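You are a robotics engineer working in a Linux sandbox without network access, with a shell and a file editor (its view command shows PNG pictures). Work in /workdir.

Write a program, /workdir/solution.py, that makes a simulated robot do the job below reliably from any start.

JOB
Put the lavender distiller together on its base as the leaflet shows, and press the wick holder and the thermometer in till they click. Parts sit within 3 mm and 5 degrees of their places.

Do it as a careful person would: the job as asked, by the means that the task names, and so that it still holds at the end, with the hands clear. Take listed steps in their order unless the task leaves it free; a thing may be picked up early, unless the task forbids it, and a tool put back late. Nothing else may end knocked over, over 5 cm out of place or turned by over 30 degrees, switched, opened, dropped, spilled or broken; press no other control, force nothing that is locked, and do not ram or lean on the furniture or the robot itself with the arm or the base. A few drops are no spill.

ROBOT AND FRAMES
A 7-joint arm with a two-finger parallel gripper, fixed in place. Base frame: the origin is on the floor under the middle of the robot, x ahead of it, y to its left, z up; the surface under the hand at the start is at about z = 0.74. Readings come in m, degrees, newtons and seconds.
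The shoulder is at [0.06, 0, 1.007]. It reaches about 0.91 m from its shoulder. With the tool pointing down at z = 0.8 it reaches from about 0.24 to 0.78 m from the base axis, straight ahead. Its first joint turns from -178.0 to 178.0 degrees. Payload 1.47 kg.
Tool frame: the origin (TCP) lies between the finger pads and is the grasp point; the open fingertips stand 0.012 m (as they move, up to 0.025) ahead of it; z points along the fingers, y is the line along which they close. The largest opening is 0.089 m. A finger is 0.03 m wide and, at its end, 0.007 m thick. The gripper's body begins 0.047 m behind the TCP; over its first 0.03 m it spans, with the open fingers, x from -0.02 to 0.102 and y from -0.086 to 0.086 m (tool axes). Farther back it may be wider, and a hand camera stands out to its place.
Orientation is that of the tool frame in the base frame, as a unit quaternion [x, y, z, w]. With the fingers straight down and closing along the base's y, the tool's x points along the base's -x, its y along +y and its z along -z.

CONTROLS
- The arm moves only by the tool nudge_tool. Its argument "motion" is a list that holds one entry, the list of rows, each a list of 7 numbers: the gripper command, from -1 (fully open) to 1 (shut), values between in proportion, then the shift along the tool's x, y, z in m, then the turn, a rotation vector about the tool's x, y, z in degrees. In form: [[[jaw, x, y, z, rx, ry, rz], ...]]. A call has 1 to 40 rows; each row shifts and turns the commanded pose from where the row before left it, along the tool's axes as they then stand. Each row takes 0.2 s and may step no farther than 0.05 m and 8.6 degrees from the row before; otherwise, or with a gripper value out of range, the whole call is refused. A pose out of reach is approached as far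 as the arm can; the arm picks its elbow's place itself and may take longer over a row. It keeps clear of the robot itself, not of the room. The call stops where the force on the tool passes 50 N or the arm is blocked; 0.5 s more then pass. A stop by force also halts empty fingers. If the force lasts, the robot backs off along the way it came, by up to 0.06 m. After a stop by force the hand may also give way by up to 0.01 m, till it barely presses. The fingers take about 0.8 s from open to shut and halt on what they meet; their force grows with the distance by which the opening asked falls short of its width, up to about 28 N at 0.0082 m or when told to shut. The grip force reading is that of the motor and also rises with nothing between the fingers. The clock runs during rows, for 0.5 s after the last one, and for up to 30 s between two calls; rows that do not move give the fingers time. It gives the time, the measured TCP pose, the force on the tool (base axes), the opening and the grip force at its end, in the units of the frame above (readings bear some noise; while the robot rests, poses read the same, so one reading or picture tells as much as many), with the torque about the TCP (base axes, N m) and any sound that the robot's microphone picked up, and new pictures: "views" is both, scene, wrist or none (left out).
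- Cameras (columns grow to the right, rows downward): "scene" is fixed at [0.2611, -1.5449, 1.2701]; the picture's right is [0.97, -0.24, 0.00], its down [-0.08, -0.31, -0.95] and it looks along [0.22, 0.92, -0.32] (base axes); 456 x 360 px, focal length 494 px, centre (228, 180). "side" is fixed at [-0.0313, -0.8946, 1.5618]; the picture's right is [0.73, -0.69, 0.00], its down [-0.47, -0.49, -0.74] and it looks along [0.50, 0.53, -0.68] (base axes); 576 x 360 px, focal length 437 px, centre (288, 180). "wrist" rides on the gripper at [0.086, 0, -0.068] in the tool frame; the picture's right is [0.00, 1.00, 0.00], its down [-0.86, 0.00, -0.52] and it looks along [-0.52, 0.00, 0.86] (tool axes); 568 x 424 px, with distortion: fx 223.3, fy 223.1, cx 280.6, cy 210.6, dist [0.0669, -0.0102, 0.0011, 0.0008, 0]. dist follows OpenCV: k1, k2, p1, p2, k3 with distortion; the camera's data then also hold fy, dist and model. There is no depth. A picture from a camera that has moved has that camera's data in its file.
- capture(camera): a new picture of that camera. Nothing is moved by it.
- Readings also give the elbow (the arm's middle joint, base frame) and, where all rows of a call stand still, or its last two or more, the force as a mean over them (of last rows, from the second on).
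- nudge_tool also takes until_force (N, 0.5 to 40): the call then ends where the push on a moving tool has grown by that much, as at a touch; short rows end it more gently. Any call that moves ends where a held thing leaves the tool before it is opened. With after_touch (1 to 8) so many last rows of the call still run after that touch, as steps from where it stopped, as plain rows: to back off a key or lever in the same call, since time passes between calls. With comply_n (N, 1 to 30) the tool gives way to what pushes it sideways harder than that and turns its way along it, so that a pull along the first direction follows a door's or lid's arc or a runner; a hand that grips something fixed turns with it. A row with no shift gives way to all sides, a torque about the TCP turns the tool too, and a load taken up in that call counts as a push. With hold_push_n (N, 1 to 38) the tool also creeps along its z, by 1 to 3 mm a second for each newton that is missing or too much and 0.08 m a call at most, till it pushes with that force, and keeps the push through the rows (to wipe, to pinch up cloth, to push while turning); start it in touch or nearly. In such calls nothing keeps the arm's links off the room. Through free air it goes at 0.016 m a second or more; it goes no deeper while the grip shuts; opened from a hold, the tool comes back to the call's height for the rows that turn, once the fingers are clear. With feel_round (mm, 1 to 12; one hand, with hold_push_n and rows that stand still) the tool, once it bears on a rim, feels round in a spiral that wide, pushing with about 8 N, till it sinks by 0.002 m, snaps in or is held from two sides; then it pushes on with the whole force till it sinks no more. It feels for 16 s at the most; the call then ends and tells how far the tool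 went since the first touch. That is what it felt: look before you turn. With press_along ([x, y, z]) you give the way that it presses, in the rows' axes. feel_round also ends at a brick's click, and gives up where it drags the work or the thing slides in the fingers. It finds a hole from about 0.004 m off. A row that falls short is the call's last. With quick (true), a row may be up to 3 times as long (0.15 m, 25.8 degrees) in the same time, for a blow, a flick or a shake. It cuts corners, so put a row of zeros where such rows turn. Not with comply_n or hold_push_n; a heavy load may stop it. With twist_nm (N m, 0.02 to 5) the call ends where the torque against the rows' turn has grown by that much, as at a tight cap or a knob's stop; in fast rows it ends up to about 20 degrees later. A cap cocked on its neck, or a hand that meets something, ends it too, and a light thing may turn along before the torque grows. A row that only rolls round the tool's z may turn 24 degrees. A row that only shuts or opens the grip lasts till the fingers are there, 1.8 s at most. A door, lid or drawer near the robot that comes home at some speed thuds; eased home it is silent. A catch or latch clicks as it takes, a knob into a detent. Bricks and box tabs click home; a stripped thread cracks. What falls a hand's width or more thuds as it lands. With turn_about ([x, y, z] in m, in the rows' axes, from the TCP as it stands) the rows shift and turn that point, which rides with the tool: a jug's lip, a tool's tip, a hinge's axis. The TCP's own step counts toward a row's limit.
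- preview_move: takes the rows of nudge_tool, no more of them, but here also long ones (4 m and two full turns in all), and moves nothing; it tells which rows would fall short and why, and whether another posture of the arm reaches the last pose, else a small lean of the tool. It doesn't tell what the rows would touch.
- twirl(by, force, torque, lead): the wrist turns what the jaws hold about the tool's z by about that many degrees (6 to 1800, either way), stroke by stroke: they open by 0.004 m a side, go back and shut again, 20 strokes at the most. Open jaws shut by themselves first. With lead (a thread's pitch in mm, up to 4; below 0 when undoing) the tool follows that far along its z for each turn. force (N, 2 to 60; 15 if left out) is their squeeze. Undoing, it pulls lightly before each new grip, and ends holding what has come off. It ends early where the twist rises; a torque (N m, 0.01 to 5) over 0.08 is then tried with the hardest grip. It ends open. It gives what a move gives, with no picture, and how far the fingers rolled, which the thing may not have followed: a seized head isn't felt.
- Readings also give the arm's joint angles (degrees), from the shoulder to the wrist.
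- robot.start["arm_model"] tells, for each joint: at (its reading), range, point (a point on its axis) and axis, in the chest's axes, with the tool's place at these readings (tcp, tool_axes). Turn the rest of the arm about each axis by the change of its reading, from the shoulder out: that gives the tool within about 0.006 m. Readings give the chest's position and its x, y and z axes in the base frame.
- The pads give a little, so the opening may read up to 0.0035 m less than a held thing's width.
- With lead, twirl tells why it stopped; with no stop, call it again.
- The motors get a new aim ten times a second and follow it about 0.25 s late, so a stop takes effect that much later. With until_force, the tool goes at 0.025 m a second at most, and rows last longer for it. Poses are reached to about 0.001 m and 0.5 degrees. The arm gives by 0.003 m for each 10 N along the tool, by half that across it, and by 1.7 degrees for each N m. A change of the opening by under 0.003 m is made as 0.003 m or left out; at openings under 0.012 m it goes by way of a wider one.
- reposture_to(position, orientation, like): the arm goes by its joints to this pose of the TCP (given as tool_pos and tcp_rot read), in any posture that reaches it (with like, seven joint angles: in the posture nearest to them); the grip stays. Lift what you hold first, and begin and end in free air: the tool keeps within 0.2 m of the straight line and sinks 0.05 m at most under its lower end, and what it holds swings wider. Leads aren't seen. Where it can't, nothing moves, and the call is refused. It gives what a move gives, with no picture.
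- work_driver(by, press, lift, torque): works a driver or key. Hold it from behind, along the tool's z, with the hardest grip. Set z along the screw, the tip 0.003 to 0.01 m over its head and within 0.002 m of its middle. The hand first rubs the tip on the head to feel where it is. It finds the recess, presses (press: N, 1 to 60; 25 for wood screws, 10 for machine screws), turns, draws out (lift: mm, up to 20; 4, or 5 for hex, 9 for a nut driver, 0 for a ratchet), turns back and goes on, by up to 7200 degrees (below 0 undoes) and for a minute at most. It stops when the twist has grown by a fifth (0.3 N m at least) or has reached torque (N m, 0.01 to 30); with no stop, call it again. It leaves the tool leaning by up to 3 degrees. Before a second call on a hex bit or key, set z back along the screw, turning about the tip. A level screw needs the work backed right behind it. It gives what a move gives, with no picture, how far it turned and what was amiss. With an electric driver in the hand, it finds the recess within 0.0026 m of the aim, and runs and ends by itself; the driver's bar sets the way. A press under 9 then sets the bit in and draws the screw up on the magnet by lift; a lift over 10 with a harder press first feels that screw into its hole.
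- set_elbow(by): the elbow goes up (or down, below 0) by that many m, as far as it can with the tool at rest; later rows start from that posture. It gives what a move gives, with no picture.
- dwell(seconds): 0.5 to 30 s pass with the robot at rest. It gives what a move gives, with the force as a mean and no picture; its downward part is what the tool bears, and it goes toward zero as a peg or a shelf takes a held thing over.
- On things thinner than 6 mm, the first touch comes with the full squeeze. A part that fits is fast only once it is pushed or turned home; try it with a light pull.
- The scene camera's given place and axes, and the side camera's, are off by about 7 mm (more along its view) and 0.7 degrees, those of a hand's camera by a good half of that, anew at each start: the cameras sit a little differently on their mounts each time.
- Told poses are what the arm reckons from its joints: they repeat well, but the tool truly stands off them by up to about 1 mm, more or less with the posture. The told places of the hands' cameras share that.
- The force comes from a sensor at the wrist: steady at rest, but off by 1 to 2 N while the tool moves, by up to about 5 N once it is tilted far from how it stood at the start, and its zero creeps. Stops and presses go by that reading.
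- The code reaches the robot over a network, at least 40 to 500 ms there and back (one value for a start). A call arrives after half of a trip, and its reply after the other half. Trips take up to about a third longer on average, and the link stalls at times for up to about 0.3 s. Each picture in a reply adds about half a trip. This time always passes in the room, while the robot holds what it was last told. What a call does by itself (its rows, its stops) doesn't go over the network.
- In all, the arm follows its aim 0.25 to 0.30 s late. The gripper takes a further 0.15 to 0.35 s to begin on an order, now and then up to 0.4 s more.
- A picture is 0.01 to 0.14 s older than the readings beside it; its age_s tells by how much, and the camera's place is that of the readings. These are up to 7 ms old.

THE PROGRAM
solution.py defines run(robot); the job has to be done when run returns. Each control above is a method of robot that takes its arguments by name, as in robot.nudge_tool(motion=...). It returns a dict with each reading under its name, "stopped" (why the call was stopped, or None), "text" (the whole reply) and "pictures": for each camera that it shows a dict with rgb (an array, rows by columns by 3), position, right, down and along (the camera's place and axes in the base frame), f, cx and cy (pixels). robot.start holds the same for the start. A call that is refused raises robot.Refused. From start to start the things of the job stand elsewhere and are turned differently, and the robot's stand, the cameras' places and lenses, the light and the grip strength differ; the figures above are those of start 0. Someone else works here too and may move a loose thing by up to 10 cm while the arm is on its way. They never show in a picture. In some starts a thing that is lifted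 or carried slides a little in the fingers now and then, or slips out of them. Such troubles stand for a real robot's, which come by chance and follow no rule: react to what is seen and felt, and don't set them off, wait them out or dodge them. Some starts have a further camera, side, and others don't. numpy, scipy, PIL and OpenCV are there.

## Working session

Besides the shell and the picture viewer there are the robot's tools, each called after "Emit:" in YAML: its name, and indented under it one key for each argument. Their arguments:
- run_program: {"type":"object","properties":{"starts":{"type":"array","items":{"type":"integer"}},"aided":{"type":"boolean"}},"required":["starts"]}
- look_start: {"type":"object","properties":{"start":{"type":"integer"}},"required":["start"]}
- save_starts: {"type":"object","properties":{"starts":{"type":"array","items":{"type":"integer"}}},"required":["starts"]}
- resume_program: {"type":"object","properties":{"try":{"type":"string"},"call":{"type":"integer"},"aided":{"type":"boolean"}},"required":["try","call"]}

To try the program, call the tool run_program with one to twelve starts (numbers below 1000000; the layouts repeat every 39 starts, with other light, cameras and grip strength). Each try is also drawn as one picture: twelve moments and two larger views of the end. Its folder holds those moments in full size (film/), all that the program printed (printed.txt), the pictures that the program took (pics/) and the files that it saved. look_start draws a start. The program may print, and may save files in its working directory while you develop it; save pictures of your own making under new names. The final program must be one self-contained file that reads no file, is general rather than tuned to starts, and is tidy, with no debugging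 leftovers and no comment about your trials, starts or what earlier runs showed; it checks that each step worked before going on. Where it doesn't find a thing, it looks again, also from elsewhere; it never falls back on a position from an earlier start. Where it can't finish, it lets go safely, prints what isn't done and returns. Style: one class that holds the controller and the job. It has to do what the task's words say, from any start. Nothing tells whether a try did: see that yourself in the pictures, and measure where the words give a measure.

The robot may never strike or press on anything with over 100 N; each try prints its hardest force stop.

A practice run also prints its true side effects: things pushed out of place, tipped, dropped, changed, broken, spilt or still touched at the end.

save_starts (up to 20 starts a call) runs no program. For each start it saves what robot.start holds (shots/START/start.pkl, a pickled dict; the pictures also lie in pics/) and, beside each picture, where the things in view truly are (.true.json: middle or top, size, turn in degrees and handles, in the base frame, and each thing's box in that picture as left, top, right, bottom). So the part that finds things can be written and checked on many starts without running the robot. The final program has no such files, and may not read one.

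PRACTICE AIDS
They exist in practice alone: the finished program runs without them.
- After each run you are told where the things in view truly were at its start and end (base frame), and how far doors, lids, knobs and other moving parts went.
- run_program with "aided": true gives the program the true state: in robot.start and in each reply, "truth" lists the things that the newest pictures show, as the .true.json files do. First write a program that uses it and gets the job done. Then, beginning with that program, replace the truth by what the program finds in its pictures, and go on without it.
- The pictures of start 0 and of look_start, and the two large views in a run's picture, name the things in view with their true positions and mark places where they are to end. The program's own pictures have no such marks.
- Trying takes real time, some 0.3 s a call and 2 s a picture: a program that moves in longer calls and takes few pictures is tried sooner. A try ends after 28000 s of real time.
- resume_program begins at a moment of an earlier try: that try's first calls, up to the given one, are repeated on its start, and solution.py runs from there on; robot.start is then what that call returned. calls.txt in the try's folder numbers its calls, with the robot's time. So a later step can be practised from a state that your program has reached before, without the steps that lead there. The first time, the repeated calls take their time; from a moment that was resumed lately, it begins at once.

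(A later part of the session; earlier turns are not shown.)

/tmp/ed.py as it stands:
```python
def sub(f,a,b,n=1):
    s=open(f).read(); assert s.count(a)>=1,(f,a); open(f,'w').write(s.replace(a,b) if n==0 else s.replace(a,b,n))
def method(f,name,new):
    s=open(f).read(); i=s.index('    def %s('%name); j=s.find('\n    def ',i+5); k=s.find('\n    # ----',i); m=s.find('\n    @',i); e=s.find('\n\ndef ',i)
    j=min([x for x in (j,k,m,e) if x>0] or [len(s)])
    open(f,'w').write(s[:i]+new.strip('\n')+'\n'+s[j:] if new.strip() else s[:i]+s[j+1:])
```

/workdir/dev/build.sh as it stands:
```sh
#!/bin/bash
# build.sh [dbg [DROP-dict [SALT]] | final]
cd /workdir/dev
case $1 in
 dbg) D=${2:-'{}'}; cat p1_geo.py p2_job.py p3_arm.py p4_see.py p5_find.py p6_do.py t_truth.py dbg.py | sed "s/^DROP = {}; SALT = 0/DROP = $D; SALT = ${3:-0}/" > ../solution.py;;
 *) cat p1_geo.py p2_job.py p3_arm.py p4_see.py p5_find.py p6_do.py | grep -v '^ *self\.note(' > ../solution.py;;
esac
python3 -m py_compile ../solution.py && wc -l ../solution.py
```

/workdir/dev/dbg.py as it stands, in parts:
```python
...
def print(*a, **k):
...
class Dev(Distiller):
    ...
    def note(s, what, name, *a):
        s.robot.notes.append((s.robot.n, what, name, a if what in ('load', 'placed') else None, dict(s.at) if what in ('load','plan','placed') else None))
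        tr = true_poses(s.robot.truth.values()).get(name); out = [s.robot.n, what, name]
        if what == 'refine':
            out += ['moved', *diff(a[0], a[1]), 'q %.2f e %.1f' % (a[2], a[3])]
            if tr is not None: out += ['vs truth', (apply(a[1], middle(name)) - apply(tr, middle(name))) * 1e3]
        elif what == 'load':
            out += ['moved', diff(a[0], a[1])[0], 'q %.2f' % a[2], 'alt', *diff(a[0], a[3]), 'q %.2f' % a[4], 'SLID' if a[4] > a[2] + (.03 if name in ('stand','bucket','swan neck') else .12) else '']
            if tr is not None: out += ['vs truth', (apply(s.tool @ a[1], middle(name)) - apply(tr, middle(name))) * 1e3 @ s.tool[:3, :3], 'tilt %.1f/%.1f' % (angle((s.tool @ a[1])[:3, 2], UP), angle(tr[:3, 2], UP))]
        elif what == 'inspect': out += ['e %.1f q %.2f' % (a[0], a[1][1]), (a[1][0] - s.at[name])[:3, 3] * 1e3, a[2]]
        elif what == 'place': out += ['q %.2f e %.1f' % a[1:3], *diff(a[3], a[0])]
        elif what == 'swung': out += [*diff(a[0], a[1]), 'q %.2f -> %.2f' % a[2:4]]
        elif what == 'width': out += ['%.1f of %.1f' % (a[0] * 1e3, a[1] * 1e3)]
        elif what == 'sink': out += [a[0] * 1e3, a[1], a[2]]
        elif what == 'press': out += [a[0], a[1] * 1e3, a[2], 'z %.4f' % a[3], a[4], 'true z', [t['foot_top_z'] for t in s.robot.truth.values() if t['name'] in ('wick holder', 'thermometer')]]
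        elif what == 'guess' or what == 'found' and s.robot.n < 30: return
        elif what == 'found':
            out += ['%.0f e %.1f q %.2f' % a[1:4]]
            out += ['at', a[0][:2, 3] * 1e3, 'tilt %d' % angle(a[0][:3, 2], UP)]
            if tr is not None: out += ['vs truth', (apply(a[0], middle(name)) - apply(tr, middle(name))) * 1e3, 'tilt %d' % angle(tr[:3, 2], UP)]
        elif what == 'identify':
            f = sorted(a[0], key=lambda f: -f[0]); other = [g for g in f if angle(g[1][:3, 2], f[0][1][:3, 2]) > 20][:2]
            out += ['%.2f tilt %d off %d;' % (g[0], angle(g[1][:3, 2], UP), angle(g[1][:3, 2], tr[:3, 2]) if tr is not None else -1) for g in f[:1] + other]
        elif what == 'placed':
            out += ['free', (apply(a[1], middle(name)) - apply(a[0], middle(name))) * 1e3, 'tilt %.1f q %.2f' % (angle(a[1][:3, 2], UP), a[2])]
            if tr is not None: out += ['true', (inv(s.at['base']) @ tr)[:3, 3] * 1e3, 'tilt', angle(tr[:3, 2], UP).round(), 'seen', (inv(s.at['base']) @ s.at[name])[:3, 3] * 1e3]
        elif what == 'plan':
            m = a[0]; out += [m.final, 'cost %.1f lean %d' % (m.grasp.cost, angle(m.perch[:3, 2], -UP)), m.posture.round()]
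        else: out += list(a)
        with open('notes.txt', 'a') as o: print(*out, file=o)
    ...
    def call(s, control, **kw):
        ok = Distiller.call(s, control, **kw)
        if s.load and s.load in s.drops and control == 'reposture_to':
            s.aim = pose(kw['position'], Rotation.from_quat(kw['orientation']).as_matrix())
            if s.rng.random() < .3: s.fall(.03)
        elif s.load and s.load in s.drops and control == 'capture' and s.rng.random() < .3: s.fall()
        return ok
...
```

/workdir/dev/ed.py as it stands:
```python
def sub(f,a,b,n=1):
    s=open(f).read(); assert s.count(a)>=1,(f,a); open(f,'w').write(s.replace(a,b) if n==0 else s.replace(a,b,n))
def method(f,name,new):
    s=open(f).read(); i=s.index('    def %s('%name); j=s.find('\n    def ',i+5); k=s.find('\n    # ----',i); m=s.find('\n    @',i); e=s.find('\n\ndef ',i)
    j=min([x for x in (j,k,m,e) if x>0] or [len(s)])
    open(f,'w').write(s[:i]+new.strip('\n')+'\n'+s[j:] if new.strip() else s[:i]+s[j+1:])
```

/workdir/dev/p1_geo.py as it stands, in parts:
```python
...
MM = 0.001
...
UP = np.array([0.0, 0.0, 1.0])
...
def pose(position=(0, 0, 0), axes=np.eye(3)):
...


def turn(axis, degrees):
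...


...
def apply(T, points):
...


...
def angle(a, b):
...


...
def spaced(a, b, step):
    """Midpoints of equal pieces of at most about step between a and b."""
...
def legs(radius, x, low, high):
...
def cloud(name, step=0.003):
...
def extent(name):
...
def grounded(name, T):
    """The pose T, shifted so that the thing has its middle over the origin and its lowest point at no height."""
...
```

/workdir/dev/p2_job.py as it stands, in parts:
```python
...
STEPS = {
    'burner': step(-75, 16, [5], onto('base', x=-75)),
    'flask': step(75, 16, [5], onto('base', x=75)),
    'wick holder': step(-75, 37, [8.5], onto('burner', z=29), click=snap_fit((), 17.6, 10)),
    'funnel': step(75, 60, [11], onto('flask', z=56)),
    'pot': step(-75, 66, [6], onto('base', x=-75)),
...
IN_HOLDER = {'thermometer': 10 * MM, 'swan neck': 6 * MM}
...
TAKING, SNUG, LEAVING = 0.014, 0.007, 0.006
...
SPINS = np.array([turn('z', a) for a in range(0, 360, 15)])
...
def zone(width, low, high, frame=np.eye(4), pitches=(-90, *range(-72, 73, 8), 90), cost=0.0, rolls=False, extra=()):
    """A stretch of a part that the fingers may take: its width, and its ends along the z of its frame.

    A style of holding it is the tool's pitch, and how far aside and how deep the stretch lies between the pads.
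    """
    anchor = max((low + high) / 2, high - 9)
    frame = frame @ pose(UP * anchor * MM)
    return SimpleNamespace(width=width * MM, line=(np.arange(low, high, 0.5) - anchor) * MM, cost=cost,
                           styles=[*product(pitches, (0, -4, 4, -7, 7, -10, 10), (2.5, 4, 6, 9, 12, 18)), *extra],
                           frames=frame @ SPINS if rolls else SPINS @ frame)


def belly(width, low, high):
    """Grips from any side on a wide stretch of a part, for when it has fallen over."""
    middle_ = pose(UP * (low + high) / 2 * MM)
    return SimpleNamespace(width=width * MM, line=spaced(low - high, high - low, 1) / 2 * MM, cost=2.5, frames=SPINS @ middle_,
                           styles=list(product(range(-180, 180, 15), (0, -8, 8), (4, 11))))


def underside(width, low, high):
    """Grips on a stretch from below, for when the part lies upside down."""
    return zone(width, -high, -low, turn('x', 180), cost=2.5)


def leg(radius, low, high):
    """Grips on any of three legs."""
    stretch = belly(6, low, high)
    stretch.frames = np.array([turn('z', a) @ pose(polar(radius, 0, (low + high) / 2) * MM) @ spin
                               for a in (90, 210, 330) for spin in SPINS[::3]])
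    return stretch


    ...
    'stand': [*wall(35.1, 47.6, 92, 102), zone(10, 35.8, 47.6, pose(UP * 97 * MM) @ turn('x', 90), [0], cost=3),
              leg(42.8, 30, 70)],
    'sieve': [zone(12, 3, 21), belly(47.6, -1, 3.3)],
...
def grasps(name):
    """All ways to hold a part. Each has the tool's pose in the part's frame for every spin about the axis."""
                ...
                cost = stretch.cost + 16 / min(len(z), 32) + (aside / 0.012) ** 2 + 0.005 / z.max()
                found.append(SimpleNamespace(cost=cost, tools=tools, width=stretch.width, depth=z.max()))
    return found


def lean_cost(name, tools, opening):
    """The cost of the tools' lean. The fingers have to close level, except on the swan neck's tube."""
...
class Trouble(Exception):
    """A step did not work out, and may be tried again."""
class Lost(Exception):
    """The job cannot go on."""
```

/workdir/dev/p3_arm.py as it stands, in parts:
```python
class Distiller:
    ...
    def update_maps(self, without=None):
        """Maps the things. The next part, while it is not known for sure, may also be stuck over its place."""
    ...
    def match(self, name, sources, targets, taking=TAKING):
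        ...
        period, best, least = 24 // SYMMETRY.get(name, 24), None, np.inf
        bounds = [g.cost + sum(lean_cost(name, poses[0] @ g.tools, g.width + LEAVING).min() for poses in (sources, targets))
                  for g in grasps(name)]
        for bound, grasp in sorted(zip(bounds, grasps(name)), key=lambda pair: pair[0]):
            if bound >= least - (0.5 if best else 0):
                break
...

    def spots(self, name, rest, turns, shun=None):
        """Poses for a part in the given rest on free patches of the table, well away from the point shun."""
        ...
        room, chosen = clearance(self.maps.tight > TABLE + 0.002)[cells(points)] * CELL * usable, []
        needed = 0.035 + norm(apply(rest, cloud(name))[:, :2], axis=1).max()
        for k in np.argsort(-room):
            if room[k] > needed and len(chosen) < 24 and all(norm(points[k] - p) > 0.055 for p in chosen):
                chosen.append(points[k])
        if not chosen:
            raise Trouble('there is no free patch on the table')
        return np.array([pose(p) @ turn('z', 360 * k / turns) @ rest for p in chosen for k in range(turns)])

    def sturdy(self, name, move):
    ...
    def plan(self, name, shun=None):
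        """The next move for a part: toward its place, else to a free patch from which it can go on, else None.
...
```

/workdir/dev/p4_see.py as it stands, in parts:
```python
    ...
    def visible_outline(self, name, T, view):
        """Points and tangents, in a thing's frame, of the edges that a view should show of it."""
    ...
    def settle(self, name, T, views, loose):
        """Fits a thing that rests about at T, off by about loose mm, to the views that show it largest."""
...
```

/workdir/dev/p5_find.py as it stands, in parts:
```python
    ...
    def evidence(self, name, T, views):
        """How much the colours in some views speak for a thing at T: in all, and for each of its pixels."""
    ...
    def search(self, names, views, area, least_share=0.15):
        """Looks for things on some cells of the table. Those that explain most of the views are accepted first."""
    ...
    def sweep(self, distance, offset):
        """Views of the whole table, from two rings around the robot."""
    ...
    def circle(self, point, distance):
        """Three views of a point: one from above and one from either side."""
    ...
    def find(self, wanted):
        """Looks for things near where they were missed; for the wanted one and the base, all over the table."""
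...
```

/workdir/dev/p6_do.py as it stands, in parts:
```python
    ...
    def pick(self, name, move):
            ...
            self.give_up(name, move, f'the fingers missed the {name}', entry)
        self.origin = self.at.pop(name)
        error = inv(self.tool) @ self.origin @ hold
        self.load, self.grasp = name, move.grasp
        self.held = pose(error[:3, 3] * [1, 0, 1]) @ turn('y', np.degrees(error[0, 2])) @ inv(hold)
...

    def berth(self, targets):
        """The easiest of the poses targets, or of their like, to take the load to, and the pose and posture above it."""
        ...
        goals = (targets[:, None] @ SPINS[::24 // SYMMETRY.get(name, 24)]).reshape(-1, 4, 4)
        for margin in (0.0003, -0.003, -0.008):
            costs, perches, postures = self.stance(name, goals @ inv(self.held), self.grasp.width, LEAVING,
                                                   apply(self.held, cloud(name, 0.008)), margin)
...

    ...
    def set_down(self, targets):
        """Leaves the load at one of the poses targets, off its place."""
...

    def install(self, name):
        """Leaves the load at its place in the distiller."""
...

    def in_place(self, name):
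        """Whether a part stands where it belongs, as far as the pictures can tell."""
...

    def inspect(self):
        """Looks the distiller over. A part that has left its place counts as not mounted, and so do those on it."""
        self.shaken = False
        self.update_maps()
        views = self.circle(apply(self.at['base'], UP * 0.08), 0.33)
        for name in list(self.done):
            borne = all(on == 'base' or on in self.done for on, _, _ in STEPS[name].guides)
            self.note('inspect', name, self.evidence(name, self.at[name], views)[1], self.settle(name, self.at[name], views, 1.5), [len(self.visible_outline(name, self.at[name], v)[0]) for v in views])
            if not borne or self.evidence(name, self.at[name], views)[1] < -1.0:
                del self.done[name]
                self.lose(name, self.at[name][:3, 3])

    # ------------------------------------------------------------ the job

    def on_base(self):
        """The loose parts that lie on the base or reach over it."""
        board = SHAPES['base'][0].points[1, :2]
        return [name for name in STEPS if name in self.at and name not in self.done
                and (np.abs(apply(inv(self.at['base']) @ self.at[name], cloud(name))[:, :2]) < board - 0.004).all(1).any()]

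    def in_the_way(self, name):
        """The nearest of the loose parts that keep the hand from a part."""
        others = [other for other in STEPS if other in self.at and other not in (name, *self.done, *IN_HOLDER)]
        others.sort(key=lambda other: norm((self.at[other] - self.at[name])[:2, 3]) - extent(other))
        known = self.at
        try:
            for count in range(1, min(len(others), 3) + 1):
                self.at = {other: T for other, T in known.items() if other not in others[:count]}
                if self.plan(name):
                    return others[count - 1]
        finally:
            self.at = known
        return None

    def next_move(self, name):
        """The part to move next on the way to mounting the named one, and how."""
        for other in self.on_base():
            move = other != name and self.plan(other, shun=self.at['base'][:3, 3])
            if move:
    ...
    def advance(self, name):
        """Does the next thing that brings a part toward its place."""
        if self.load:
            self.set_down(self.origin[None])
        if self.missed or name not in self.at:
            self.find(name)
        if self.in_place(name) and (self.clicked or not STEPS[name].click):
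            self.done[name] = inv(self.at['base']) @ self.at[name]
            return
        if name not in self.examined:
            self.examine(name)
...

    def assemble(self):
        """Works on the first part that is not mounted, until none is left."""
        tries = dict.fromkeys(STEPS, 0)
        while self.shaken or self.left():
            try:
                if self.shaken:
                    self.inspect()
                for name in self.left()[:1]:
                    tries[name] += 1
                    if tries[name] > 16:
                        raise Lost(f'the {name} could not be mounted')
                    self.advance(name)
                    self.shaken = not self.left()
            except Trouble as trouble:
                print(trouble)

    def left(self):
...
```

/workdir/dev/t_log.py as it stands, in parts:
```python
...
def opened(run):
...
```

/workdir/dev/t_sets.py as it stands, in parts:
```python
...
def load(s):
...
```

```bash
cd /workdir; f(){ grep -E "^##|found|plan|gone| place |inspect" runs/$1/notes.txt | grep -v "slipped" | sed -E 's/ cost [0-9.]+//; s/\[[ 0-9.-]{25,}\]$//; s/vs truth/vs/; s/ +/ /g' | cut -c1-115 | uniq; }; echo S9; f 018_start9 | awk '/DROP pot/{p=1} p' | head -110
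```

```text
S9
## DROP pot n 227 h 130 speed 0 at [364.1 575.7] base dist 255
238 found pot 64713 e 3.0 q 0.75 at [364.6 574.5] tilt 0 vs [1.7 0.7 0.5] tilt 0
247 plan pot True lean 0 
264 plan stand True lean 15 
## DROP stand n 277 h 130 speed 0 at [554. 352.7] base dist 40
286 inspect burner e 1.3 q 0.00 [0. 0. 0.] [0, 0, 0]
286 inspect flask e 1.0 q 0.73 [0.1 0.2 0. ] [30, 32, 32]
286 inspect wick holder e -0.0 q 0.00 [0. 0. 0.] [0, 0, 0]
286 inspect funnel e -0.1 q 0.23 [-0.3 -0. 0.1] [81, 69, 88]
286 inspect pot e 2.9 q 0.76 [-0.6 -0.6 -0.2] [320, 360, 148]
296 found stand 31796 e 3.1 q 0.71 at [746.3 381.1] tilt 179 vs [ 0.6 -0. -1.5] tilt 180
308 plan stand False lean 45 
329 plan stand True lean 44 
351 plan sieve True lean 16 
## DROP sieve n 365 h 170 speed 0 at [488.3 445.9] base dist 76
375 inspect burner e 0.9 q 0.00 [0. 0. 0.] [0, 0, 0]
375 inspect flask e 0.8 q 0.76 [-0.2 -0.3 0.1] [30, 32, 32]
375 inspect wick holder e 0.4 q 0.00 [0. 0. 0.] [0, 0, 0]
375 inspect funnel e -0.1 q 0.23 [-0.5 0. 0.1] [81, 48, 89]
375 inspect pot e 2.3 q 0.73 [-0.1 -0.6 -0.2] [319, 360, 128]
375 inspect stand e 2.5 q 0.78 [-0.4 -0.3 -0.3] [324, 307, 376]
394 place sieve q 0.83 e 1.8 [-1. -1.3 0.2] [ 0. -0.1 -0. ]
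394 plan bucket True lean 0 
## DROP bucket n 406 h 143 speed 0 at [562.4 361.6] base dist 37
416 inspect burner e 1.0 q 0.00 [0. 0. 0.] [0, 0, 0]
416 inspect flask e -0.1 q 0.59 [-0.2 -0.7 0.1] [30, 32, 32]
416 inspect wick holder e 0.3 q 0.00 [0. 0. 0.] [0, 0, 0]
416 inspect funnel e -0.1 q 0.18 [ 0.2 -0.6 0.1] [81, 48, 89]
416 inspect pot e 2.3 q 0.75 [-0.3 -0.3 -0.3] [275, 307, 119]
416 inspect stand e -0.2 q 0.43 [-0.1 -0.2 -0. ] [327, 307, 378]
416 inspect sieve e 1.6 q 0.77 [ 0.3 -0.2 0.2] [55, 62, 1]
437 place bucket q 0.54 e 2.8 [-0.4 1.3 4. ] [0.7 0.4 0. ]
437 plan bucket True lean 1 
454 plan column True lean 0 
## DROP column n 468 h 173 speed 0 at [489.6 447.2] base dist 76
479 inspect burner e 1.3 q 0.00 [0. 0. 0.] [0, 0, 0]
479 inspect flask e -0.2 q 0.49 [ 0.5 -1.1 0.1] [0, 32, 0]
479 inspect wick holder e -0.0 q 0.00 [0. 0. 0.] [0, 0, 0]
479 inspect funnel e -0.1 q 0.00 [0. 0. 0.] [0, 0, 0]
479 inspect pot e 2.5 q 0.54 [-0.6 -0.3 -0.4] [273, 307, 112]
479 inspect stand e -0.5 q 0.68 [-0.5 -0.5 0.2] [134, 186, 155]
479 inspect sieve e -0.4 q 0.56 [0.4 0. 0.3] [55, 63, 0]
479 inspect bucket e 2.8 q 0.67 [-0.1 -0.7 0.2] [253, 63, 287]
501 place column q 0.65 e 2.6 [-0.4 -0.3 0. ] [-0.2 -0.1 -0. ]
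501 plan worm True lean 0 
## DROP worm n 512 h 131 speed 0 at [357.3 237.1] base dist 239
521 inspect burner e 1.2 q 0.00 [0. 0. 0.] [0, 0, 0]
521 inspect flask e -0.2 q 0.45 [ 0.3 -0.1 0. ] [0, 19, 0]
521 inspect wick holder e -0.0 q 0.00 [0. 0. 0.] [0, 0, 0]
521 inspect funnel e -0.1 q 0.00 [0. 0. 0.] [0, 0, 0]
521 inspect pot e 2.6 q 0.66 [-0.6 -0.1 -0.3] [147, 163, 99]
521 inspect stand e -0.4 q 0.70 [-0.5 -0.3 0.1] [133, 157, 155]
521 inspect sieve e -0.4 q 0.71 [0.2 0.1 0.1] [25, 27, 0]
521 inspect bucket e 2.8 q 0.68 [-0.2 -0.7 0.1] [253, 57, 287]
521 inspect column e 2.7 q 0.67 [-0.2 0. -0. ] [378, 445, 69]
531 found worm 17541 e 3.1 q 0.67 at [357.2 236.9] tilt 0 vs [1.2 0.9 0. ] tilt 0
539 plan worm True lean 0 
558 plan basket True lean 15 
## DROP basket n 570 h 129 speed 0 at [249. 468.3] base dist 301
579 found basket 11603 e 2.9 q 0.57 at [212.5 476.5] tilt 81 vs [ 1.2 0.8 -0.4] tilt 82
587 plan basket True lean 40 
## the basket is about to slide out of the fingers
609 plan basket True lean 41 
628 plan lid True lean 16 
## DROP lid n 642 h 227 speed 0 at [586. 332.2] base dist 74
652 inspect burner e 1.6 q 0.00 [0. 0. 0.] [0, 0, 0]
652 inspect flask e -0.2 q 0.57 [ 0.1 -0.2 0. ] [0, 21, 0]
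652 inspect wick holder e -0.0 q 0.00 [0. 0. 0.] [0, 0, 0]
652 inspect funnel e -0.0 q 0.00 [0. 0. 0.] [0, 0, 0]
652 inspect pot e 2.1 q 0.64 [-0.5 -0.3 -0.4] [147, 161, 96]
652 inspect stand e -0.3 q 0.77 [ 0.1 -0.2 0.1] [112, 158, 132]
652 inspect sieve e -0.1 q 0.00 [0. 0. 0.] [0, 0, 0]
652 inspect bucket e 0.6 q 0.30 [-0.3 -0.1 0.6] [215, 55, 239]
652 inspect column e 1.3 q 0.70 [-0.4 0. -0.1] [273, 349, 69]
652 inspect worm e 1.7 q 0.16 [ 0.1 -0. -0. ] [432, 0, 439]
652 inspect basket e 1.7 q 0.84 [ 0.1 -0.2 -0.1] [123, 136, 0]
672 place lid q 0.80 e 3.4 [ 0.6 -0.5 0.2] [-0. 0.1 0. ]
672 plan helmet True lean 7 
## DROP helmet n 683 h 130 speed 0 at [200.3 681.4] base dist 447
## LOST the helmet is nowhere to be seen -> table mode
734 plan swan neck True lean 0 
## DROP swan neck n 744 h 105 speed 0 at [640.3 -9.9] base dist 413
754 found swan neck 11389 e 2.7 q 0.55 at [606.4 21.3] tilt 0 vs [0.3 2. 7.4] tilt 7
762 plan swan neck True lean 0 
## table ok swan neck
781 plan thermometer True lean 0 
## DROP thermometer n 791 h 131 speed 0 at [475.1 205.6] base dist 196
800 found thermometer 1898 e 2.7 q 0.85 at [475.1 205.9] tilt 0 vs [ 1. 1. -0.1] tilt 0
809 plan thermometer True lean 0 
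## table ok thermometer
## Not done: helmet, swan neck, thermometer
## calls 828 pics 259 real 1269 cpu 154 sim 1536.4 eye [ 0.8 4.1 -1. ] [-0.1 -0.1 -0.2]
```

```bash
cd /workdir; awk '$1>=255 && $1<=290' runs/018_start6/notes.txt | grep -v "^##" | cut -c1-175 | head -30; f(){ grep -E "^##|found|plan|gone| place " runs/$1/notes.txt | grep -v "slipped" | sed -E 's/ cost [0-9.]+//; s/\[[ 0-9.-]{25,}\]$//; s/vs truth/vs/; s/ +/ /g' | cut -c1-115 | uniq; }; echo S10; f 018_start10 | grep -v "tilt 0 vs\|table ok\|True lean [0-9] \|True lean 1[0-9] "; cd dev; R=130 python3 t_ov3.py stand 018_start6 263,268,270,275
```

```text
255 found stand 19501 e 1.8 q 0.32 at [669.1 219.1] tilt 78 vs truth [-4.2 -1.1 -3. ] tilt 81
263 identify stand 0.58 tilt 80 off 84;
263 swung stand [3.3 0.7 2.7] [ 2.2  5.8 -2.6] q 0.39 -> 0.62
263 refine stand moved [-0.  -0.  -0.1] [-0.1  0.  -0. ] q 0.62 e 2.0 vs truth [-1.9  0.  -0.5]
263 plan stand True cost 3.7 lean 66 [  -4.   38.    0.   94.   74.   73. -122.]
268 refine stand moved [ 0.2 -0.3 -0.2] [-0.2  0.  -0.9] q 0.55 e 0.4 vs truth [-2.4 -0.2 -0.5]
270 refine stand moved [-0.1  0.1 -0.1] [-0.1  0.   0.3] q 0.54 e -0.1 vs truth [-2.2 -0.2 -0.5]
272 width stand 6.8 of 6.0
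274 load stand moved [-0.6 -0.1  0. ] q 0.49 alt [ 4.4 -1.1 -0.3] [0.5 1.1 2. ] q 0.82 SLID vs truth [-3.9  1.1 -4.5] tilt 81.2/88.0
279 load stand moved [0.  0.4 0.1] q 0.37 alt [-2.5  3.6 -1. ] [-1.3 -0.3 -4.8] q 0.43 SLID vs truth [ -4.3  -7.6 -14.2] tilt 0.6/20.0
279 swung stand [-15.4 -10.   27.5] [-20.2  18.8  -5. ] q 0.43 -> 0.53
279 refine base moved [-0.6 -0.5 -0.1] [-0.2 -0.   0.1] q 0.73 e 0.1 vs truth [ 0.6  0.2 -0.8]
282 load stand moved [-0.   0.2 -0.1] q 0.55 alt [ 0.3  0.3 -0.6] [-0.  -0.1 -0.2] q 0.80 SLID vs truth [ -7.1  -8.4 -38.4] tilt 0.2/49.0
283 sink stand [ 0.3  0.3 40.6] [-0.6, 0.5, -1.3] [0.02, -0.14, -0.02]
285 sink stand [ 0.1 -0.  40.6] [-0.5, 0.4, -1.6] [0.04, -0.14, -0.02]
287 sink stand [-0.3  0.3 40.6] [0.2, 0.2, -1.6] [0.05, -0.04, -0.01]
289 sink stand [ 0.2 -0.3 40.6] [-0.2, 0.2, -1.6] [0.06, -0.08, 0.0]
S10
41 gone burner -3.4304129123396456
## the burner moved
## DROP flask n 92 h 130 speed 0 at [ 397.5 -167.8] base dist 414
137 plan wick holder False lean 0 
156 plan wick holder False lean 65 
## DROP funnel n 225 h 129 speed 0 at [376.1 46.3] base dist 357
## DROP stand n 291 h 181 speed 0.03 at [579.7 198.1] base dist 195
318 place stand q 0.15 e -3.0 [-0. -0. 0.] [ 0. -0. -0.]
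337 found stand 20105 e 2.5 q 0.74 at [ 556.6 -103.2] tilt 179 vs [-0.4 -0.2 -2.5] tilt 180
## there is no free patch on the table
## LOST DBG ABORT there is no free patch on the table -> table mode
## DROP sieve n 356 h 129 speed 0 at [377.6 351.9] base dist 449
398 gone thermometer -1.9834638465110952
## the thermometer moved
408 found thermometer 3156 e 2.8 q 0.81 at [431.8 -70.8] tilt 90 vs [ 0.1 -0.2 -0.1] tilt 89
## DROP bucket n 418 h 131 speed 0 at [ 491.6 -157.6] base dist 335
## DROP column n 463 h 131 speed 0 at [474.9 294. ] base dist 337
521 found worm 24056 e 3.0 q 0.63 at [390.9 214.2] tilt 90 vs [-1.8 1.5 -0.4] tilt 89
528 plan worm True lean 34 
## DROP worm n 541 h 131 speed 0 at [350.1 314.3] base dist 450
551 found worm 7989 e 2.9 q 0.67 at [357.1 243.6] tilt 91 vs [-1.2 -0.5 -0.9] tilt 89
559 plan worm True lean 42 
579 plan basket True lean 32 
## DROP basket n 591 h 130 speed 0 at [739.7 443. ] base dist 367
611 plan basket True lean 32 
## DROP lid n 642 h 130 speed 0 at [ 586.8 -440.9] base dist 537
## DROP helmet n 729 h 131 speed 0 at [423.6 452.6] base dist 486
## DROP swan neck n 777 h 134 speed 0 at [ 394.5 -309.8] base dist 513
820 plan thermometer True lean 35 
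## DROP thermometer n 832 h 130 speed 0 at [ 412.2 -114.1] base dist 372
841 found thermometer 3291 e 2.5 q 0.78 at [ 346.1 -267.8] tilt 88 vs [ 0.2 -0.7 0.1] tilt 89
## the thermometer cannot be taken as it seems to lie
857 found thermometer 1710 e 1.9 q 0.76 at [ 345.3 -268.3] tilt 90 vs [-0.2 -1.4 0.4] tilt 89
## the thermometer cannot be taken as it seems to lie
873 found thermometer 1603 e 1.8 q 0.68 at [ 344.8 -267.7] tilt 91 vs [-0.4 -1. 0.3] tilt 89
## the thermometer cannot be taken as it seems to lie
889 found thermometer 1673 e 1.8 q 0.70 at [ 346.5 -266.8] tilt 91 vs [0.8 0.2 0.3] tilt 89
## the thermometer cannot be taken as it seems to lie
905 found thermometer 1672 e 1.8 q 0.73 at [ 345. -268.2] tilt 91 vs [-0.5 -1.3 0.4] tilt 89
## LOST DBG ABORT the thermometer cannot be taken as it seems to lie
## Not done: stand, sieve, bucket, column, worm, basket, lid, helmet, swan neck, thermometer
## calls 914 pics 292 real 1433 cpu 185 sim 1793.7 eye [-0.3 2.7 3.6] [-0.3 -0.4 0.2]Traceback (most recent call last):
  File "/workdir/dev/t_ov3.py", line 6, in <module>
    v=view_at(D,log,n); m=[x for x in notes if x[0]<=n and x[2]==name][-1]
  File "<string>", line 8, in view_at
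KeyError: 'wrist'
```

```bash
cd /workdir/dev; export OMP_NUM_THREADS=1; cat > /tmp/e.py <<'E'
exec(open('ed.py').read())
# leg grips only for laying down
sub('p2_job.py','''    """Grips on any of three legs."""
    stretch = belly(6, low, high)
''','''    """Grips on any of three legs. The part swings in such a grip, so it can only be laid down from there."""
    stretch = belly(6, low, high)
    stretch.firm = False
''')
sub('p2_job.py',"anchor) * MM, cost=cost,\n","anchor) * MM, cost=cost, firm=True,\n")
s=open('p2_job.py').read(); i=s.index("    middle_ = pose(UP * (low + high) / 2 * MM)"); j=s.index("\n\n\ndef underside")
open('p2_job.py','w').write(s[:i]+"""    return SimpleNamespace(width=width * MM, line=spaced(low - high, high - low, 1) / 2 * MM, cost=2.5, firm=True,
                           styles=list(product(range(-180, 180, 15), (0, -8, 8), (4, 11))),
                           frames=SPINS @ pose(UP * (low + high) / 2 * MM))"""+s[j:])
sub('p2_job.py',"found.append(SimpleNamespace(cost=cost, tools=tools, width=stretch.width, depth=z.max()))","found.append(SimpleNamespace(cost=cost, tools=tools, width=stretch.width, depth=z.max(),\n                                             firm=stretch.firm))")
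sub('p2_job.py',"leg(42.8, 30, 70)","leg(42.8, 45, 85)")
sub('p3_arm.py',"""        bounds = [g.cost + sum(lean_cost(name, poses[0] @ g.tools, g.width + LEAVING).min() for poses in (sources, targets))
                  for g in grasps(name)]
        for bound, grasp in sorted(zip(bounds, grasps(name)), key=lambda pair: pair[0]):
""","""        usable = [g for g in grasps(name) if len(sources) and len(targets) and (g.firm or targets[0, 2, 2] < 0.9)]
        bounds = [g.cost + sum(lean_cost(name, ends[0] @ g.tools, g.width + LEAVING).min() for ends in (sources, targets))
                  for g in usable]
        for bound, grasp in sorted(zip(bounds, usable), key=lambda pair: pair[0]):
""")
sub('p3_arm.py',"""        needed = 0.035 + norm(apply(rest, cloud(name))[:, :2], axis=1).max()
""","""        radius = norm(apply(rest, cloud(name))[:, :2], axis=1).max()
        needed = np.clip(room.max() - 0.02, radius + 0.005, radius + 0.035)
""")
sub('p3_arm.py',"""        if not chosen:
            raise Trouble('there is no free patch on the table')
        return np.array([pose(p) @ turn('z', 360 * k / turns) @ rest for p in chosen for k in range(turns)])
""","""        poses = [pose(p) @ turn('z', 360 * k / turns) @ rest for p in chosen for k in range(turns)]
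        return np.reshape(poses, (-1, 4, 4))
""")
sub('p6_do.py',"""        for margin in (0.0003, -0.003, -0.008):
""","""        for margin in (0.0003, -0.003, -0.008) if len(goals) else ():
""")
sub('p6_do.py',"""    def install(self, name):""",'''    def put_back(self):
        """Leaves the load where it came from, or else on any free patch, in the way in which it hangs."""
        try:
            self.set_down(self.origin[None])
        except Trouble as trouble:
            if not self.load:
                raise
            print(trouble)
            self.set_down(self.spots(self.load, grounded(self.load, self.tool @ self.held), 12))

    def install(self, name):''')
sub('p6_do.py',"""        if self.load:
            self.set_down(self.origin[None])
        if self.missed or name not in self.at:
            self.find(name)
""","""        if self.load:
            self.put_back()
        if self.missed or name not in self.at:
            self.find(name)
        if self.shaken:
            self.inspect()
            return
""")
sub('p6_do.py',"""            if self.load:
                self.set_down(self.origin[None])
        except""","""            if self.load:
                self.put_back()
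        except""")
method('p6_do.py','inspect','''
    def inspect(self):
        """Looks the distiller over. A part that does not show in its place is sought on the table, to be mounted anew."""
        self.shaken = False
        self.update_maps()
        views, around = self.circle(apply(self.at['base'], UP * 0.08), 0.33), []
        for name in list(self.done):
            T = self.at[name]
            showing = sum(len(self.visible_outline(name, T, view)[0]) for view in views) > 60
            self.note('inspect', name, self.evidence(name, T, views)[1], self.settle(name, T, views, 1.5), showing)
            if showing and self.settle(name, T, views, 1.5)[1] < 0.33:
                around = around or self.sweep(0.4, 0)
                del self.at[name]
                self.search([name], around, self.ground, 0.35)
                if name in self.at and not self.in_place(name):
                    print(f'the {name} was knocked off')
                    del self.done[name]
                    self.examined.discard(name)
                else:
                    self.at[name] = T
''')
method('p6_do.py','assemble','''
    def assemble(self):
        """Works on the first part that is not mounted, until none is left."""
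        tries = dict.fromkeys(STEPS, 0)
        while self.left():
            name = self.left()[0]
            tries[name] += 1
            if tries[name] > 16:
                raise Lost(f'the {name} could not be mounted')
            try:
                self.advance(name)
                if not self.left():
                    self.inspect()
            except Trouble as trouble:
                print(trouble)
''')
method('p6_do.py','in_the_way','''
    def in_the_way(self, name):
        """The nearest of the parts that keep the hand from a part: a loose one, or else one that bears no other."""
        loose = [other for other in STEPS if other in self.at and other not in (name, *self.done, *IN_HOLDER)]
        bearing = {guide[0] for other in self.done for guide in STEPS[other].guides}
        topmost = [other for other in self.done if other not in bearing and not STEPS[other].click]
        known = self.at
        try:
            for others in (loose, topmost):
                others.sort(key=lambda other: norm((known[other] - known[name])[:2, 3]) - extent(other))
                for count in range(1, min(len(others), 3) + 1):
                    self.at = {other: T for other, T in known.items() if other not in others[:count]}
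                    if self.plan(name):
                        return others[count - 1]
        finally:
            self.at = known
        return None
''')
sub('p6_do.py',"""        self.origin = self.at.pop(name)
""","""        self.origin = self.at.pop(name)
        self.done.pop(name, None)
""")
E
python3 /tmp/e.py; cat > t_stuck.py <<'E'
exec(open('t_log.py').read().split("if __name__")[0])
# usage: RUN name x y z tilt heading : plan offline from the last noted state
run,name=sys.argv[1:3]; x,y,z,tilt,head=map(float,sys.argv[3:8]); upto=int(sys.argv[8])
D,log=opened(run); notes,eye,ground=pickle.load(open(f'../runs/{run}/notes.pkl','rb')); D.eye=eye; D.ground=ground
D.at=dict([n for n in notes if n[0]<=upto][-1][4]); D.examined=set(STEPS)
D.at[name]=pose(np.array([x,y,z])*MM)@turn('z',head)@grounded(name,turn('y',tilt))
for o in STEPS:
    if o in D.at and D.in_place(o): D.done[o]=None
print(list(D.done))
for k in range(6):
    n=name if name=='thermometer' else D.left()[0]; t=time.process_time()
    try: part,m=D.next_move(n)
    except Trouble as e: print(e,time.process_time()-t); break
    D.load=part; D.held=inv(m.hold); D.grasp=m.grasp; D.state['joint angles']=m.posture; D.at.pop(part); D.done.pop(part,None); D.update_maps()
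    g,p,q=D.berth(m.targets); D.load=None; D.at[part]=g
    print(part,m.final,'lean %d'%angle(m.perch[:3,2],-UP),'w',m.grasp.width,'to',g[:3,3]*1e3,'tilt %d'%angle(g[:3,2],UP),'%.0fs'%(time.process_time()-t))
    if m.final:
        D.done[part]=None
        if part==name: break
E
python3 t_stuck.py 018_start3 sieve 444.8 425.8 756 0 0 330; python3 t_stuck.py 018_start10 stand 556.6 -103.2 740 180 62 340;python3 t_stuck.py 018_start6 stand 669.1 219.1 740 77 0 265
```

```text
['burner', 'flask', 'wick holder', 'funnel', 'pot', 'stand']
stand False lean 0 w 0.015866579131773393 to [282. 579. 737.] tilt 0 34s
sieve False lean 0 w 0.012 to [208.1 456.6 740. ] tilt 0 9s
stand True lean 0 w 0.015866579131773393 to [434.3 474.2 756.8] tilt 0 0s
sieve True lean 15 w 0.012 to [527.9 357.3 879.8] tilt 0 1s
['burner', 'flask', 'wick holder', 'funnel', 'pot']
stand False lean 29 w 0.006 to [ 613.2 -139.   765.7] tilt 77 1s
stand True lean 36 w 0.02032967998822032 to [660.4 100.  755.1] tilt 0 0s
['burner', 'flask', 'wick holder', 'funnel', 'pot']
stand False lean 1 w 0.006 to [142.5 553.  778.3] tilt 77 1s
stand True lean 37 w 0.02032967998822032 to [556.8 231.5 755.1] tilt 0 0s
```

```bash
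cd /workdir/dev; sed -i "s/if s.rng.random() < .3: s.fall(.03)/if s.rng.random() < .5: s.fall(s.rng.choice([.02, .035]))/; s/control == 'capture' and s.rng.random() < .3/control == 'capture' and s.rng.random() < .15/" dbg.py; ./build.sh dbg "{'*': 1, 'burner': .3, 'flask': .8, 'wick holder': .3, 'funnel': .8, 'pot': .6, 'worm': .3, 'helmet': .5, 'sieve': .8, 'column': .6}" 3
```

```text
1863 ../solution.py
```

Emit:
run_program:
  starts: [11,13,14,15]
  aided: true

```text
start 11: the program ran to its end; ended at 1971 s after 898 calls; force stops 0; side effects: alembic bucket was dropped, not set down; alembic lid was dropped, not set down; alembic neck was dropped, not set down; picture: runs/019_start11/film.png
truly, at the start (base frame, m): distiller base middle [0.608, 0.331, 0.776], turned -57.0 degrees; spirit burner middle [0.37, 0.419, 0.754], turned -142.0 degrees; oil flask middle [0.508, 0.083, 0.768], turned -73.0 degrees; small funnel middle [0.608, 0.132, 0.755], turned -106.0 degrees; cooler stand middle [0.817, 0.191, 0.791], turned 129.0 degrees; copper pot middle [0.43, 0.524, 0.782], turned -47.0 degrees; sieve plate middle [0.232, 0.399, 0.75], turned -71.0 degrees; copper column middle [0.382, 0.151, 0.776], turned -113.0 degrees; lavender basket middle [0.276, 0.539, 0.768], turned 103.0 degrees; onion helmet middle [0.311, 0.322, 0.775], turned -17.0 degrees; cooling bucket middle [0.88, 0.066, 0.779], turned 120.0 degrees; copper worm middle [0.636, 0.06, 0.797], turned 48.0 degrees; bucket lid middle [0.834, -0.051, 0.751], turned -54.0 degrees; swan neck middle [0.714, -0.085, 0.8], turned -45.0 degrees; wick holder middle [0.696, 0.166, 0.749], turned 49.0 degrees; thermometer middle [0.544, 0.134, 0.776], turned -45.0 degrees
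truly, at the end (base frame, m): distiller base middle [0.608, 0.331, 0.776], turned -57.0 degrees; spirit burner middle [0.568, 0.394, 0.77], turned -139.0 degrees; oil flask middle [0.638, 0.259, 0.79], turned -12.0 degrees; small funnel middle [0.709, 0.369, 0.751], turned 151.0 degrees; cooler stand middle [0.627, 0.295, 0.831], turned -58.0 degrees; copper pot middle [0.567, 0.394, 0.848], turned -72.0 degrees; sieve plate middle [0.227, 0.402, 0.75], turned -62.0 degrees; copper column middle [0.382, 0.152, 0.776], turned -118.0 degrees; lavender basket middle [0.414, 0.355, 0.768], turned 90.0 degrees; onion helmet middle [0.311, 0.322, 0.775], turned -22.0 degrees; cooling bucket middle [0.877, 0.035, 0.779], turned 121.0 degrees; copper worm middle [0.636, 0.06, 0.797], turned 48.0 degrees; bucket lid middle [0.833, -0.066, 0.751], turned -71.0 degrees; swan neck middle [0.715, -0.085, 0.806], turned -45.0 degrees; wick holder middle [0.568, 0.394, 0.789], turned 137.0 degrees; thermometer middle [0.544, 0.135, 0.776], turned -33.0 degrees
LOST the stand is nowhere to be seen -> table mode
Not done: funnel, stand, sieve, bucket, column, worm, basket, lid, helmet, swan neck, thermometer
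calls 898 pics 286 real 1877 cpu 194 sim 1970.4 eye [ 2.9  4.2 -2.2] [-0.3 -0.   0.1]

start 13: the program ran to its end; ended at 1893 s after 976 calls; force stops 0; side effects: alembic bucket was dropped, not set down; alembic column was dropped, not set down; alembic helmet was dropped, not set down; alembic neck was dropped, not set down; picture: runs/019_start13/film.png
truly, at the start (base frame, m): distiller base middle [0.584, -0.157, 0.776], turned 74.0 degrees; spirit burner middle [0.325, 0.067, 0.754], turned -47.0 degrees; oil flask middle [0.302, -0.282, 0.768], turned -8.0 degrees; small funnel middle [0.362, -0.312, 0.755], turned 106.0 degrees; cooler stand middle [0.617, -0.404, 0.791], turned -107.0 degrees; copper pot middle [0.604, 0.082, 0.782], turned -97.0 degrees; sieve plate middle [0.46, 0.06, 0.75], turned -137.0 degrees; copper column middle [0.353, 0.167, 0.776], turned -41.0 degrees; lavender basket middle [0.559, 0.2, 0.768], turned -163.0 degrees; onion helmet middle [0.651, 0.235, 0.775], turned -102.0 degrees; cooling bucket middle [0.451, -0.389, 0.779], turned -165.0 degrees; copper worm middle [0.336, -0.053, 0.797], turned -46.0 degrees; bucket lid middle [0.649, -0.562, 0.751], turned 123.0 degrees; swan neck middle [0.345, -0.515, 0.8], turned -90.0 degrees; wick holder middle [0.37, -0.388, 0.749], turned -46.0 degrees; thermometer middle [0.38, -0.24, 0.776], turned -90.0 degrees
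truly, at the end (base frame, m): distiller base middle [0.584, -0.157, 0.776], turned 74.0 degrees; spirit burner middle [0.565, -0.23, 0.77], turned -68.0 degrees; oil flask middle [0.604, -0.084, 0.784], turned 5.0 degrees; small funnel middle [0.604, -0.084, 0.815], turned 120.0 degrees; cooler stand middle [0.503, 0.388, 0.776], turned -136.0 degrees; copper pot middle [0.564, -0.229, 0.848], turned -143.0 degrees; sieve plate middle [0.459, 0.06, 0.75], turned -140.0 degrees; copper column middle [0.353, 0.166, 0.776], turned -44.0 degrees; lavender basket middle [0.558, 0.198, 0.768], turned -157.0 degrees; onion helmet middle [0.65, 0.233, 0.775], turned -97.0 degrees; cooling bucket middle [0.473, -0.384, 0.779], turned -160.0 degrees; copper worm middle [0.335, -0.054, 0.797], turned -48.0 degrees; bucket lid middle [0.649, -0.562, 0.751], turned 123.0 degrees; swan neck middle [0.345, -0.516, 0.806], turned -90.0 degrees; thermometer middle [0.377, -0.219, 0.766], turned -180.0 degrees
LOST DBG ABORT the fingers missed the stand -> table mode
LOST DBG ABORT the lid is not where it was
Not done: stand, sieve, bucket, column, worm, basket, lid, helmet, swan neck, thermometer
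calls 976 pics 295 real 1805 cpu 186 sim 1892.7 eye [ 2.9 -1.   3.4] [-0.2  0.  -0.4]

start 14: the program ran to its end; ended at 2108 s after 1257 calls; force stops 0; side effects: alembic flask on the floor; alembic neck on the floor; alembic bucket was dropped, not set down; alembic pot was dropped, not set down; alembic stand was dropped, not set down; alembic neck was dropped, not set down; picture: runs/019_start14/film.png
truly, at the start (base frame, m): distiller base middle [0.516, -0.131, 0.776], turned -83.0 degrees; spirit burner middle [0.376, 0.108, 0.754], turned -177.0 degrees; oil flask middle [0.305, -0.017, 0.768], turned -56.0 degrees; small funnel middle [0.655, -0.19, 0.755], turned 51.0 degrees; cooler stand middle [0.636, -0.413, 0.791], turned -118.0 degrees; copper pot middle [0.602, 0.162, 0.782], turned 27.0 degrees; sieve plate middle [0.298, 0.23, 0.75], turned -166.0 degrees; copper column middle [0.468, 0.088, 0.776], turned -171.0 degrees; lavender basket middle [0.407, 0.265, 0.768], turned -104.0 degrees; onion helmet middle [0.511, 0.328, 0.775], turned -150.0 degrees; cooling bucket middle [0.334, -0.302, 0.779], turned -47.0 degrees; copper worm middle [0.308, -0.124, 0.797], turned -12.0 degrees; bucket lid middle [0.469, -0.359, 0.751], turned 15.0 degrees; swan neck middle [0.345, -0.465, 0.8], turned -90.0 degrees; wick holder middle [0.432, 0.148, 0.749], turned 34.0 degrees; thermometer middle [0.38, -0.19, 0.776], turned -90.0 degrees
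truly, at the end (base frame, m): distiller base middle [0.464, 0.509, 0.795], turned -48.0 degrees; spirit burner middle [0.372, 0.066, 0.754], turned 165.0 degrees; oil flask middle [0.406, 0.691, 0.028], turned -34.0 degrees; small funnel middle [0.656, -0.192, 0.755], turned 68.0 degrees; cooler stand middle [0.579, -0.678, 0.776], turned 28.0 degrees; copper pot middle [0.622, 0.163, 0.783], turned 25.0 degrees; sieve plate middle [0.299, 0.229, 0.75], turned -170.0 degrees; copper column middle [0.467, 0.087, 0.776], turned -171.0 degrees; lavender basket middle [0.408, 0.265, 0.768], turned -101.0 degrees; onion helmet middle [0.493, 0.365, 0.775], turned -139.0 degrees; cooling bucket middle [0.368, -0.277, 0.779], turned -46.0 degrees; copper worm middle [0.309, -0.124, 0.797], turned -12.0 degrees; bucket lid middle [0.47, -0.361, 0.751], turned 16.0 degrees; swan neck middle [0.002, -0.381, 0.007], turned -69.0 degrees; wick holder middle [0.634, -0.089, 0.749], turned -160.0 degrees; thermometer middle [0.518, -0.049, 0.746], turned 125.0 degrees
LOST DBG ABORT the burner slipped out of the fingers -> table mode
LOST the flask is nowhere to be seen
LOST DBG ABORT the helmet moved
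LOST the swan neck is nowhere to be seen
Not done: burner, flask, wick holder, funnel, pot, stand, sieve, bucket, column, worm, basket, lid, helmet, swan neck, thermometer
calls 1257 pics 434 real 2137 cpu 339 sim 2108.2 eye [ 0.8 -1.6  1.2] [ 0.1 -0.  -0.1]

start 15: the program ran to its end; ended at 1943 s after 1003 calls; force stops 0; side effects: alembic basket on the floor; alembic worm on the floor; alembic neck was dropped, not set down; alembic stand was dropped, not set down; alembic burner was dropped, not set down; alembic bucket was dropped, not set down; picture: runs/019_start15/film.png
truly, at the start (base frame, m): distiller base middle [0.689, -0.138, 0.776], turned 171.0 degrees; spirit burner middle [0.432, 0.095, 0.754], turned 90.0 degrees; oil flask middle [0.468, -0.129, 0.768], turned 59.0 degrees; small funnel middle [0.57, -0.316, 0.755], turned 48.0 degrees; cooler stand middle [0.62, -0.406, 0.791], turned -89.0 degrees; copper pot middle [0.59, 0.119, 0.782], turned -93.0 degrees; sieve plate middle [0.401, 0.291, 0.75], turned 149.0 degrees; copper column middle [0.467, -0.216, 0.776], turned 84.0 degrees; lavender basket middle [0.346, 0.191, 0.768], turned -37.0 degrees; onion helmet middle [0.439, -0.01, 0.775], turned 100.0 degrees; cooling bucket middle [0.424, -0.412, 0.779], turned 16.0 degrees; copper worm middle [0.323, 0.053, 0.797], turned -91.0 degrees; bucket lid middle [0.47, -0.582, 0.751], turned 35.0 degrees; swan neck middle [0.345, -0.515, 0.8], turned -90.0 degrees; wick holder middle [0.319, -0.027, 0.749], turned -120.0 degrees; thermometer middle [0.38, -0.24, 0.776], turned -90.0 degrees
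truly, at the end (base frame, m): distiller base middle [0.689, -0.138, 0.776], turned 171.0 degrees; spirit burner middle [0.763, -0.149, 0.77], turned 58.0 degrees; oil flask middle [0.614, -0.126, 0.784], turned 43.0 degrees; small funnel middle [0.614, -0.126, 0.815], turned 0.0 degrees; cooler stand middle [0.713, -0.238, 0.792], turned -178.0 degrees; copper pot middle [0.763, -0.149, 0.848], turned -116.0 degrees; sieve plate middle [0.401, 0.291, 0.75], turned 142.0 degrees; copper column middle [0.466, -0.215, 0.776], turned 87.0 degrees; lavender basket middle [0.202, 0.428, 0.022], turned 82.0 degrees; onion helmet middle [0.438, -0.009, 0.775], turned 101.0 degrees; cooling bucket middle [0.472, -0.372, 0.779], turned 15.0 degrees; copper worm middle [0.983, 0.177, 0.026], turned 179.0 degrees; bucket lid middle [0.468, -0.594, 0.751], turned 47.0 degrees; swan neck middle [0.344, -0.514, 0.8], turned -90.0 degrees; wick holder middle [0.763, -0.149, 0.789], turned -88.0 degrees; thermometer middle [0.381, -0.24, 0.776], turned -78.0 degrees
LOST the stand is nowhere to be seen -> table mode
LOST the worm is nowhere to be seen
LOST DBG ABORT the basket cannot be taken as it seems to lie
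Not done: stand, sieve, bucket, column, worm, basket, lid, helmet, swan neck, thermometer
calls 1003 pics 343 real 1985 cpu 345 sim 1942.8 eye [ 0.5 -0.5 -7.2] [-0.3  0.2  0. ]
```

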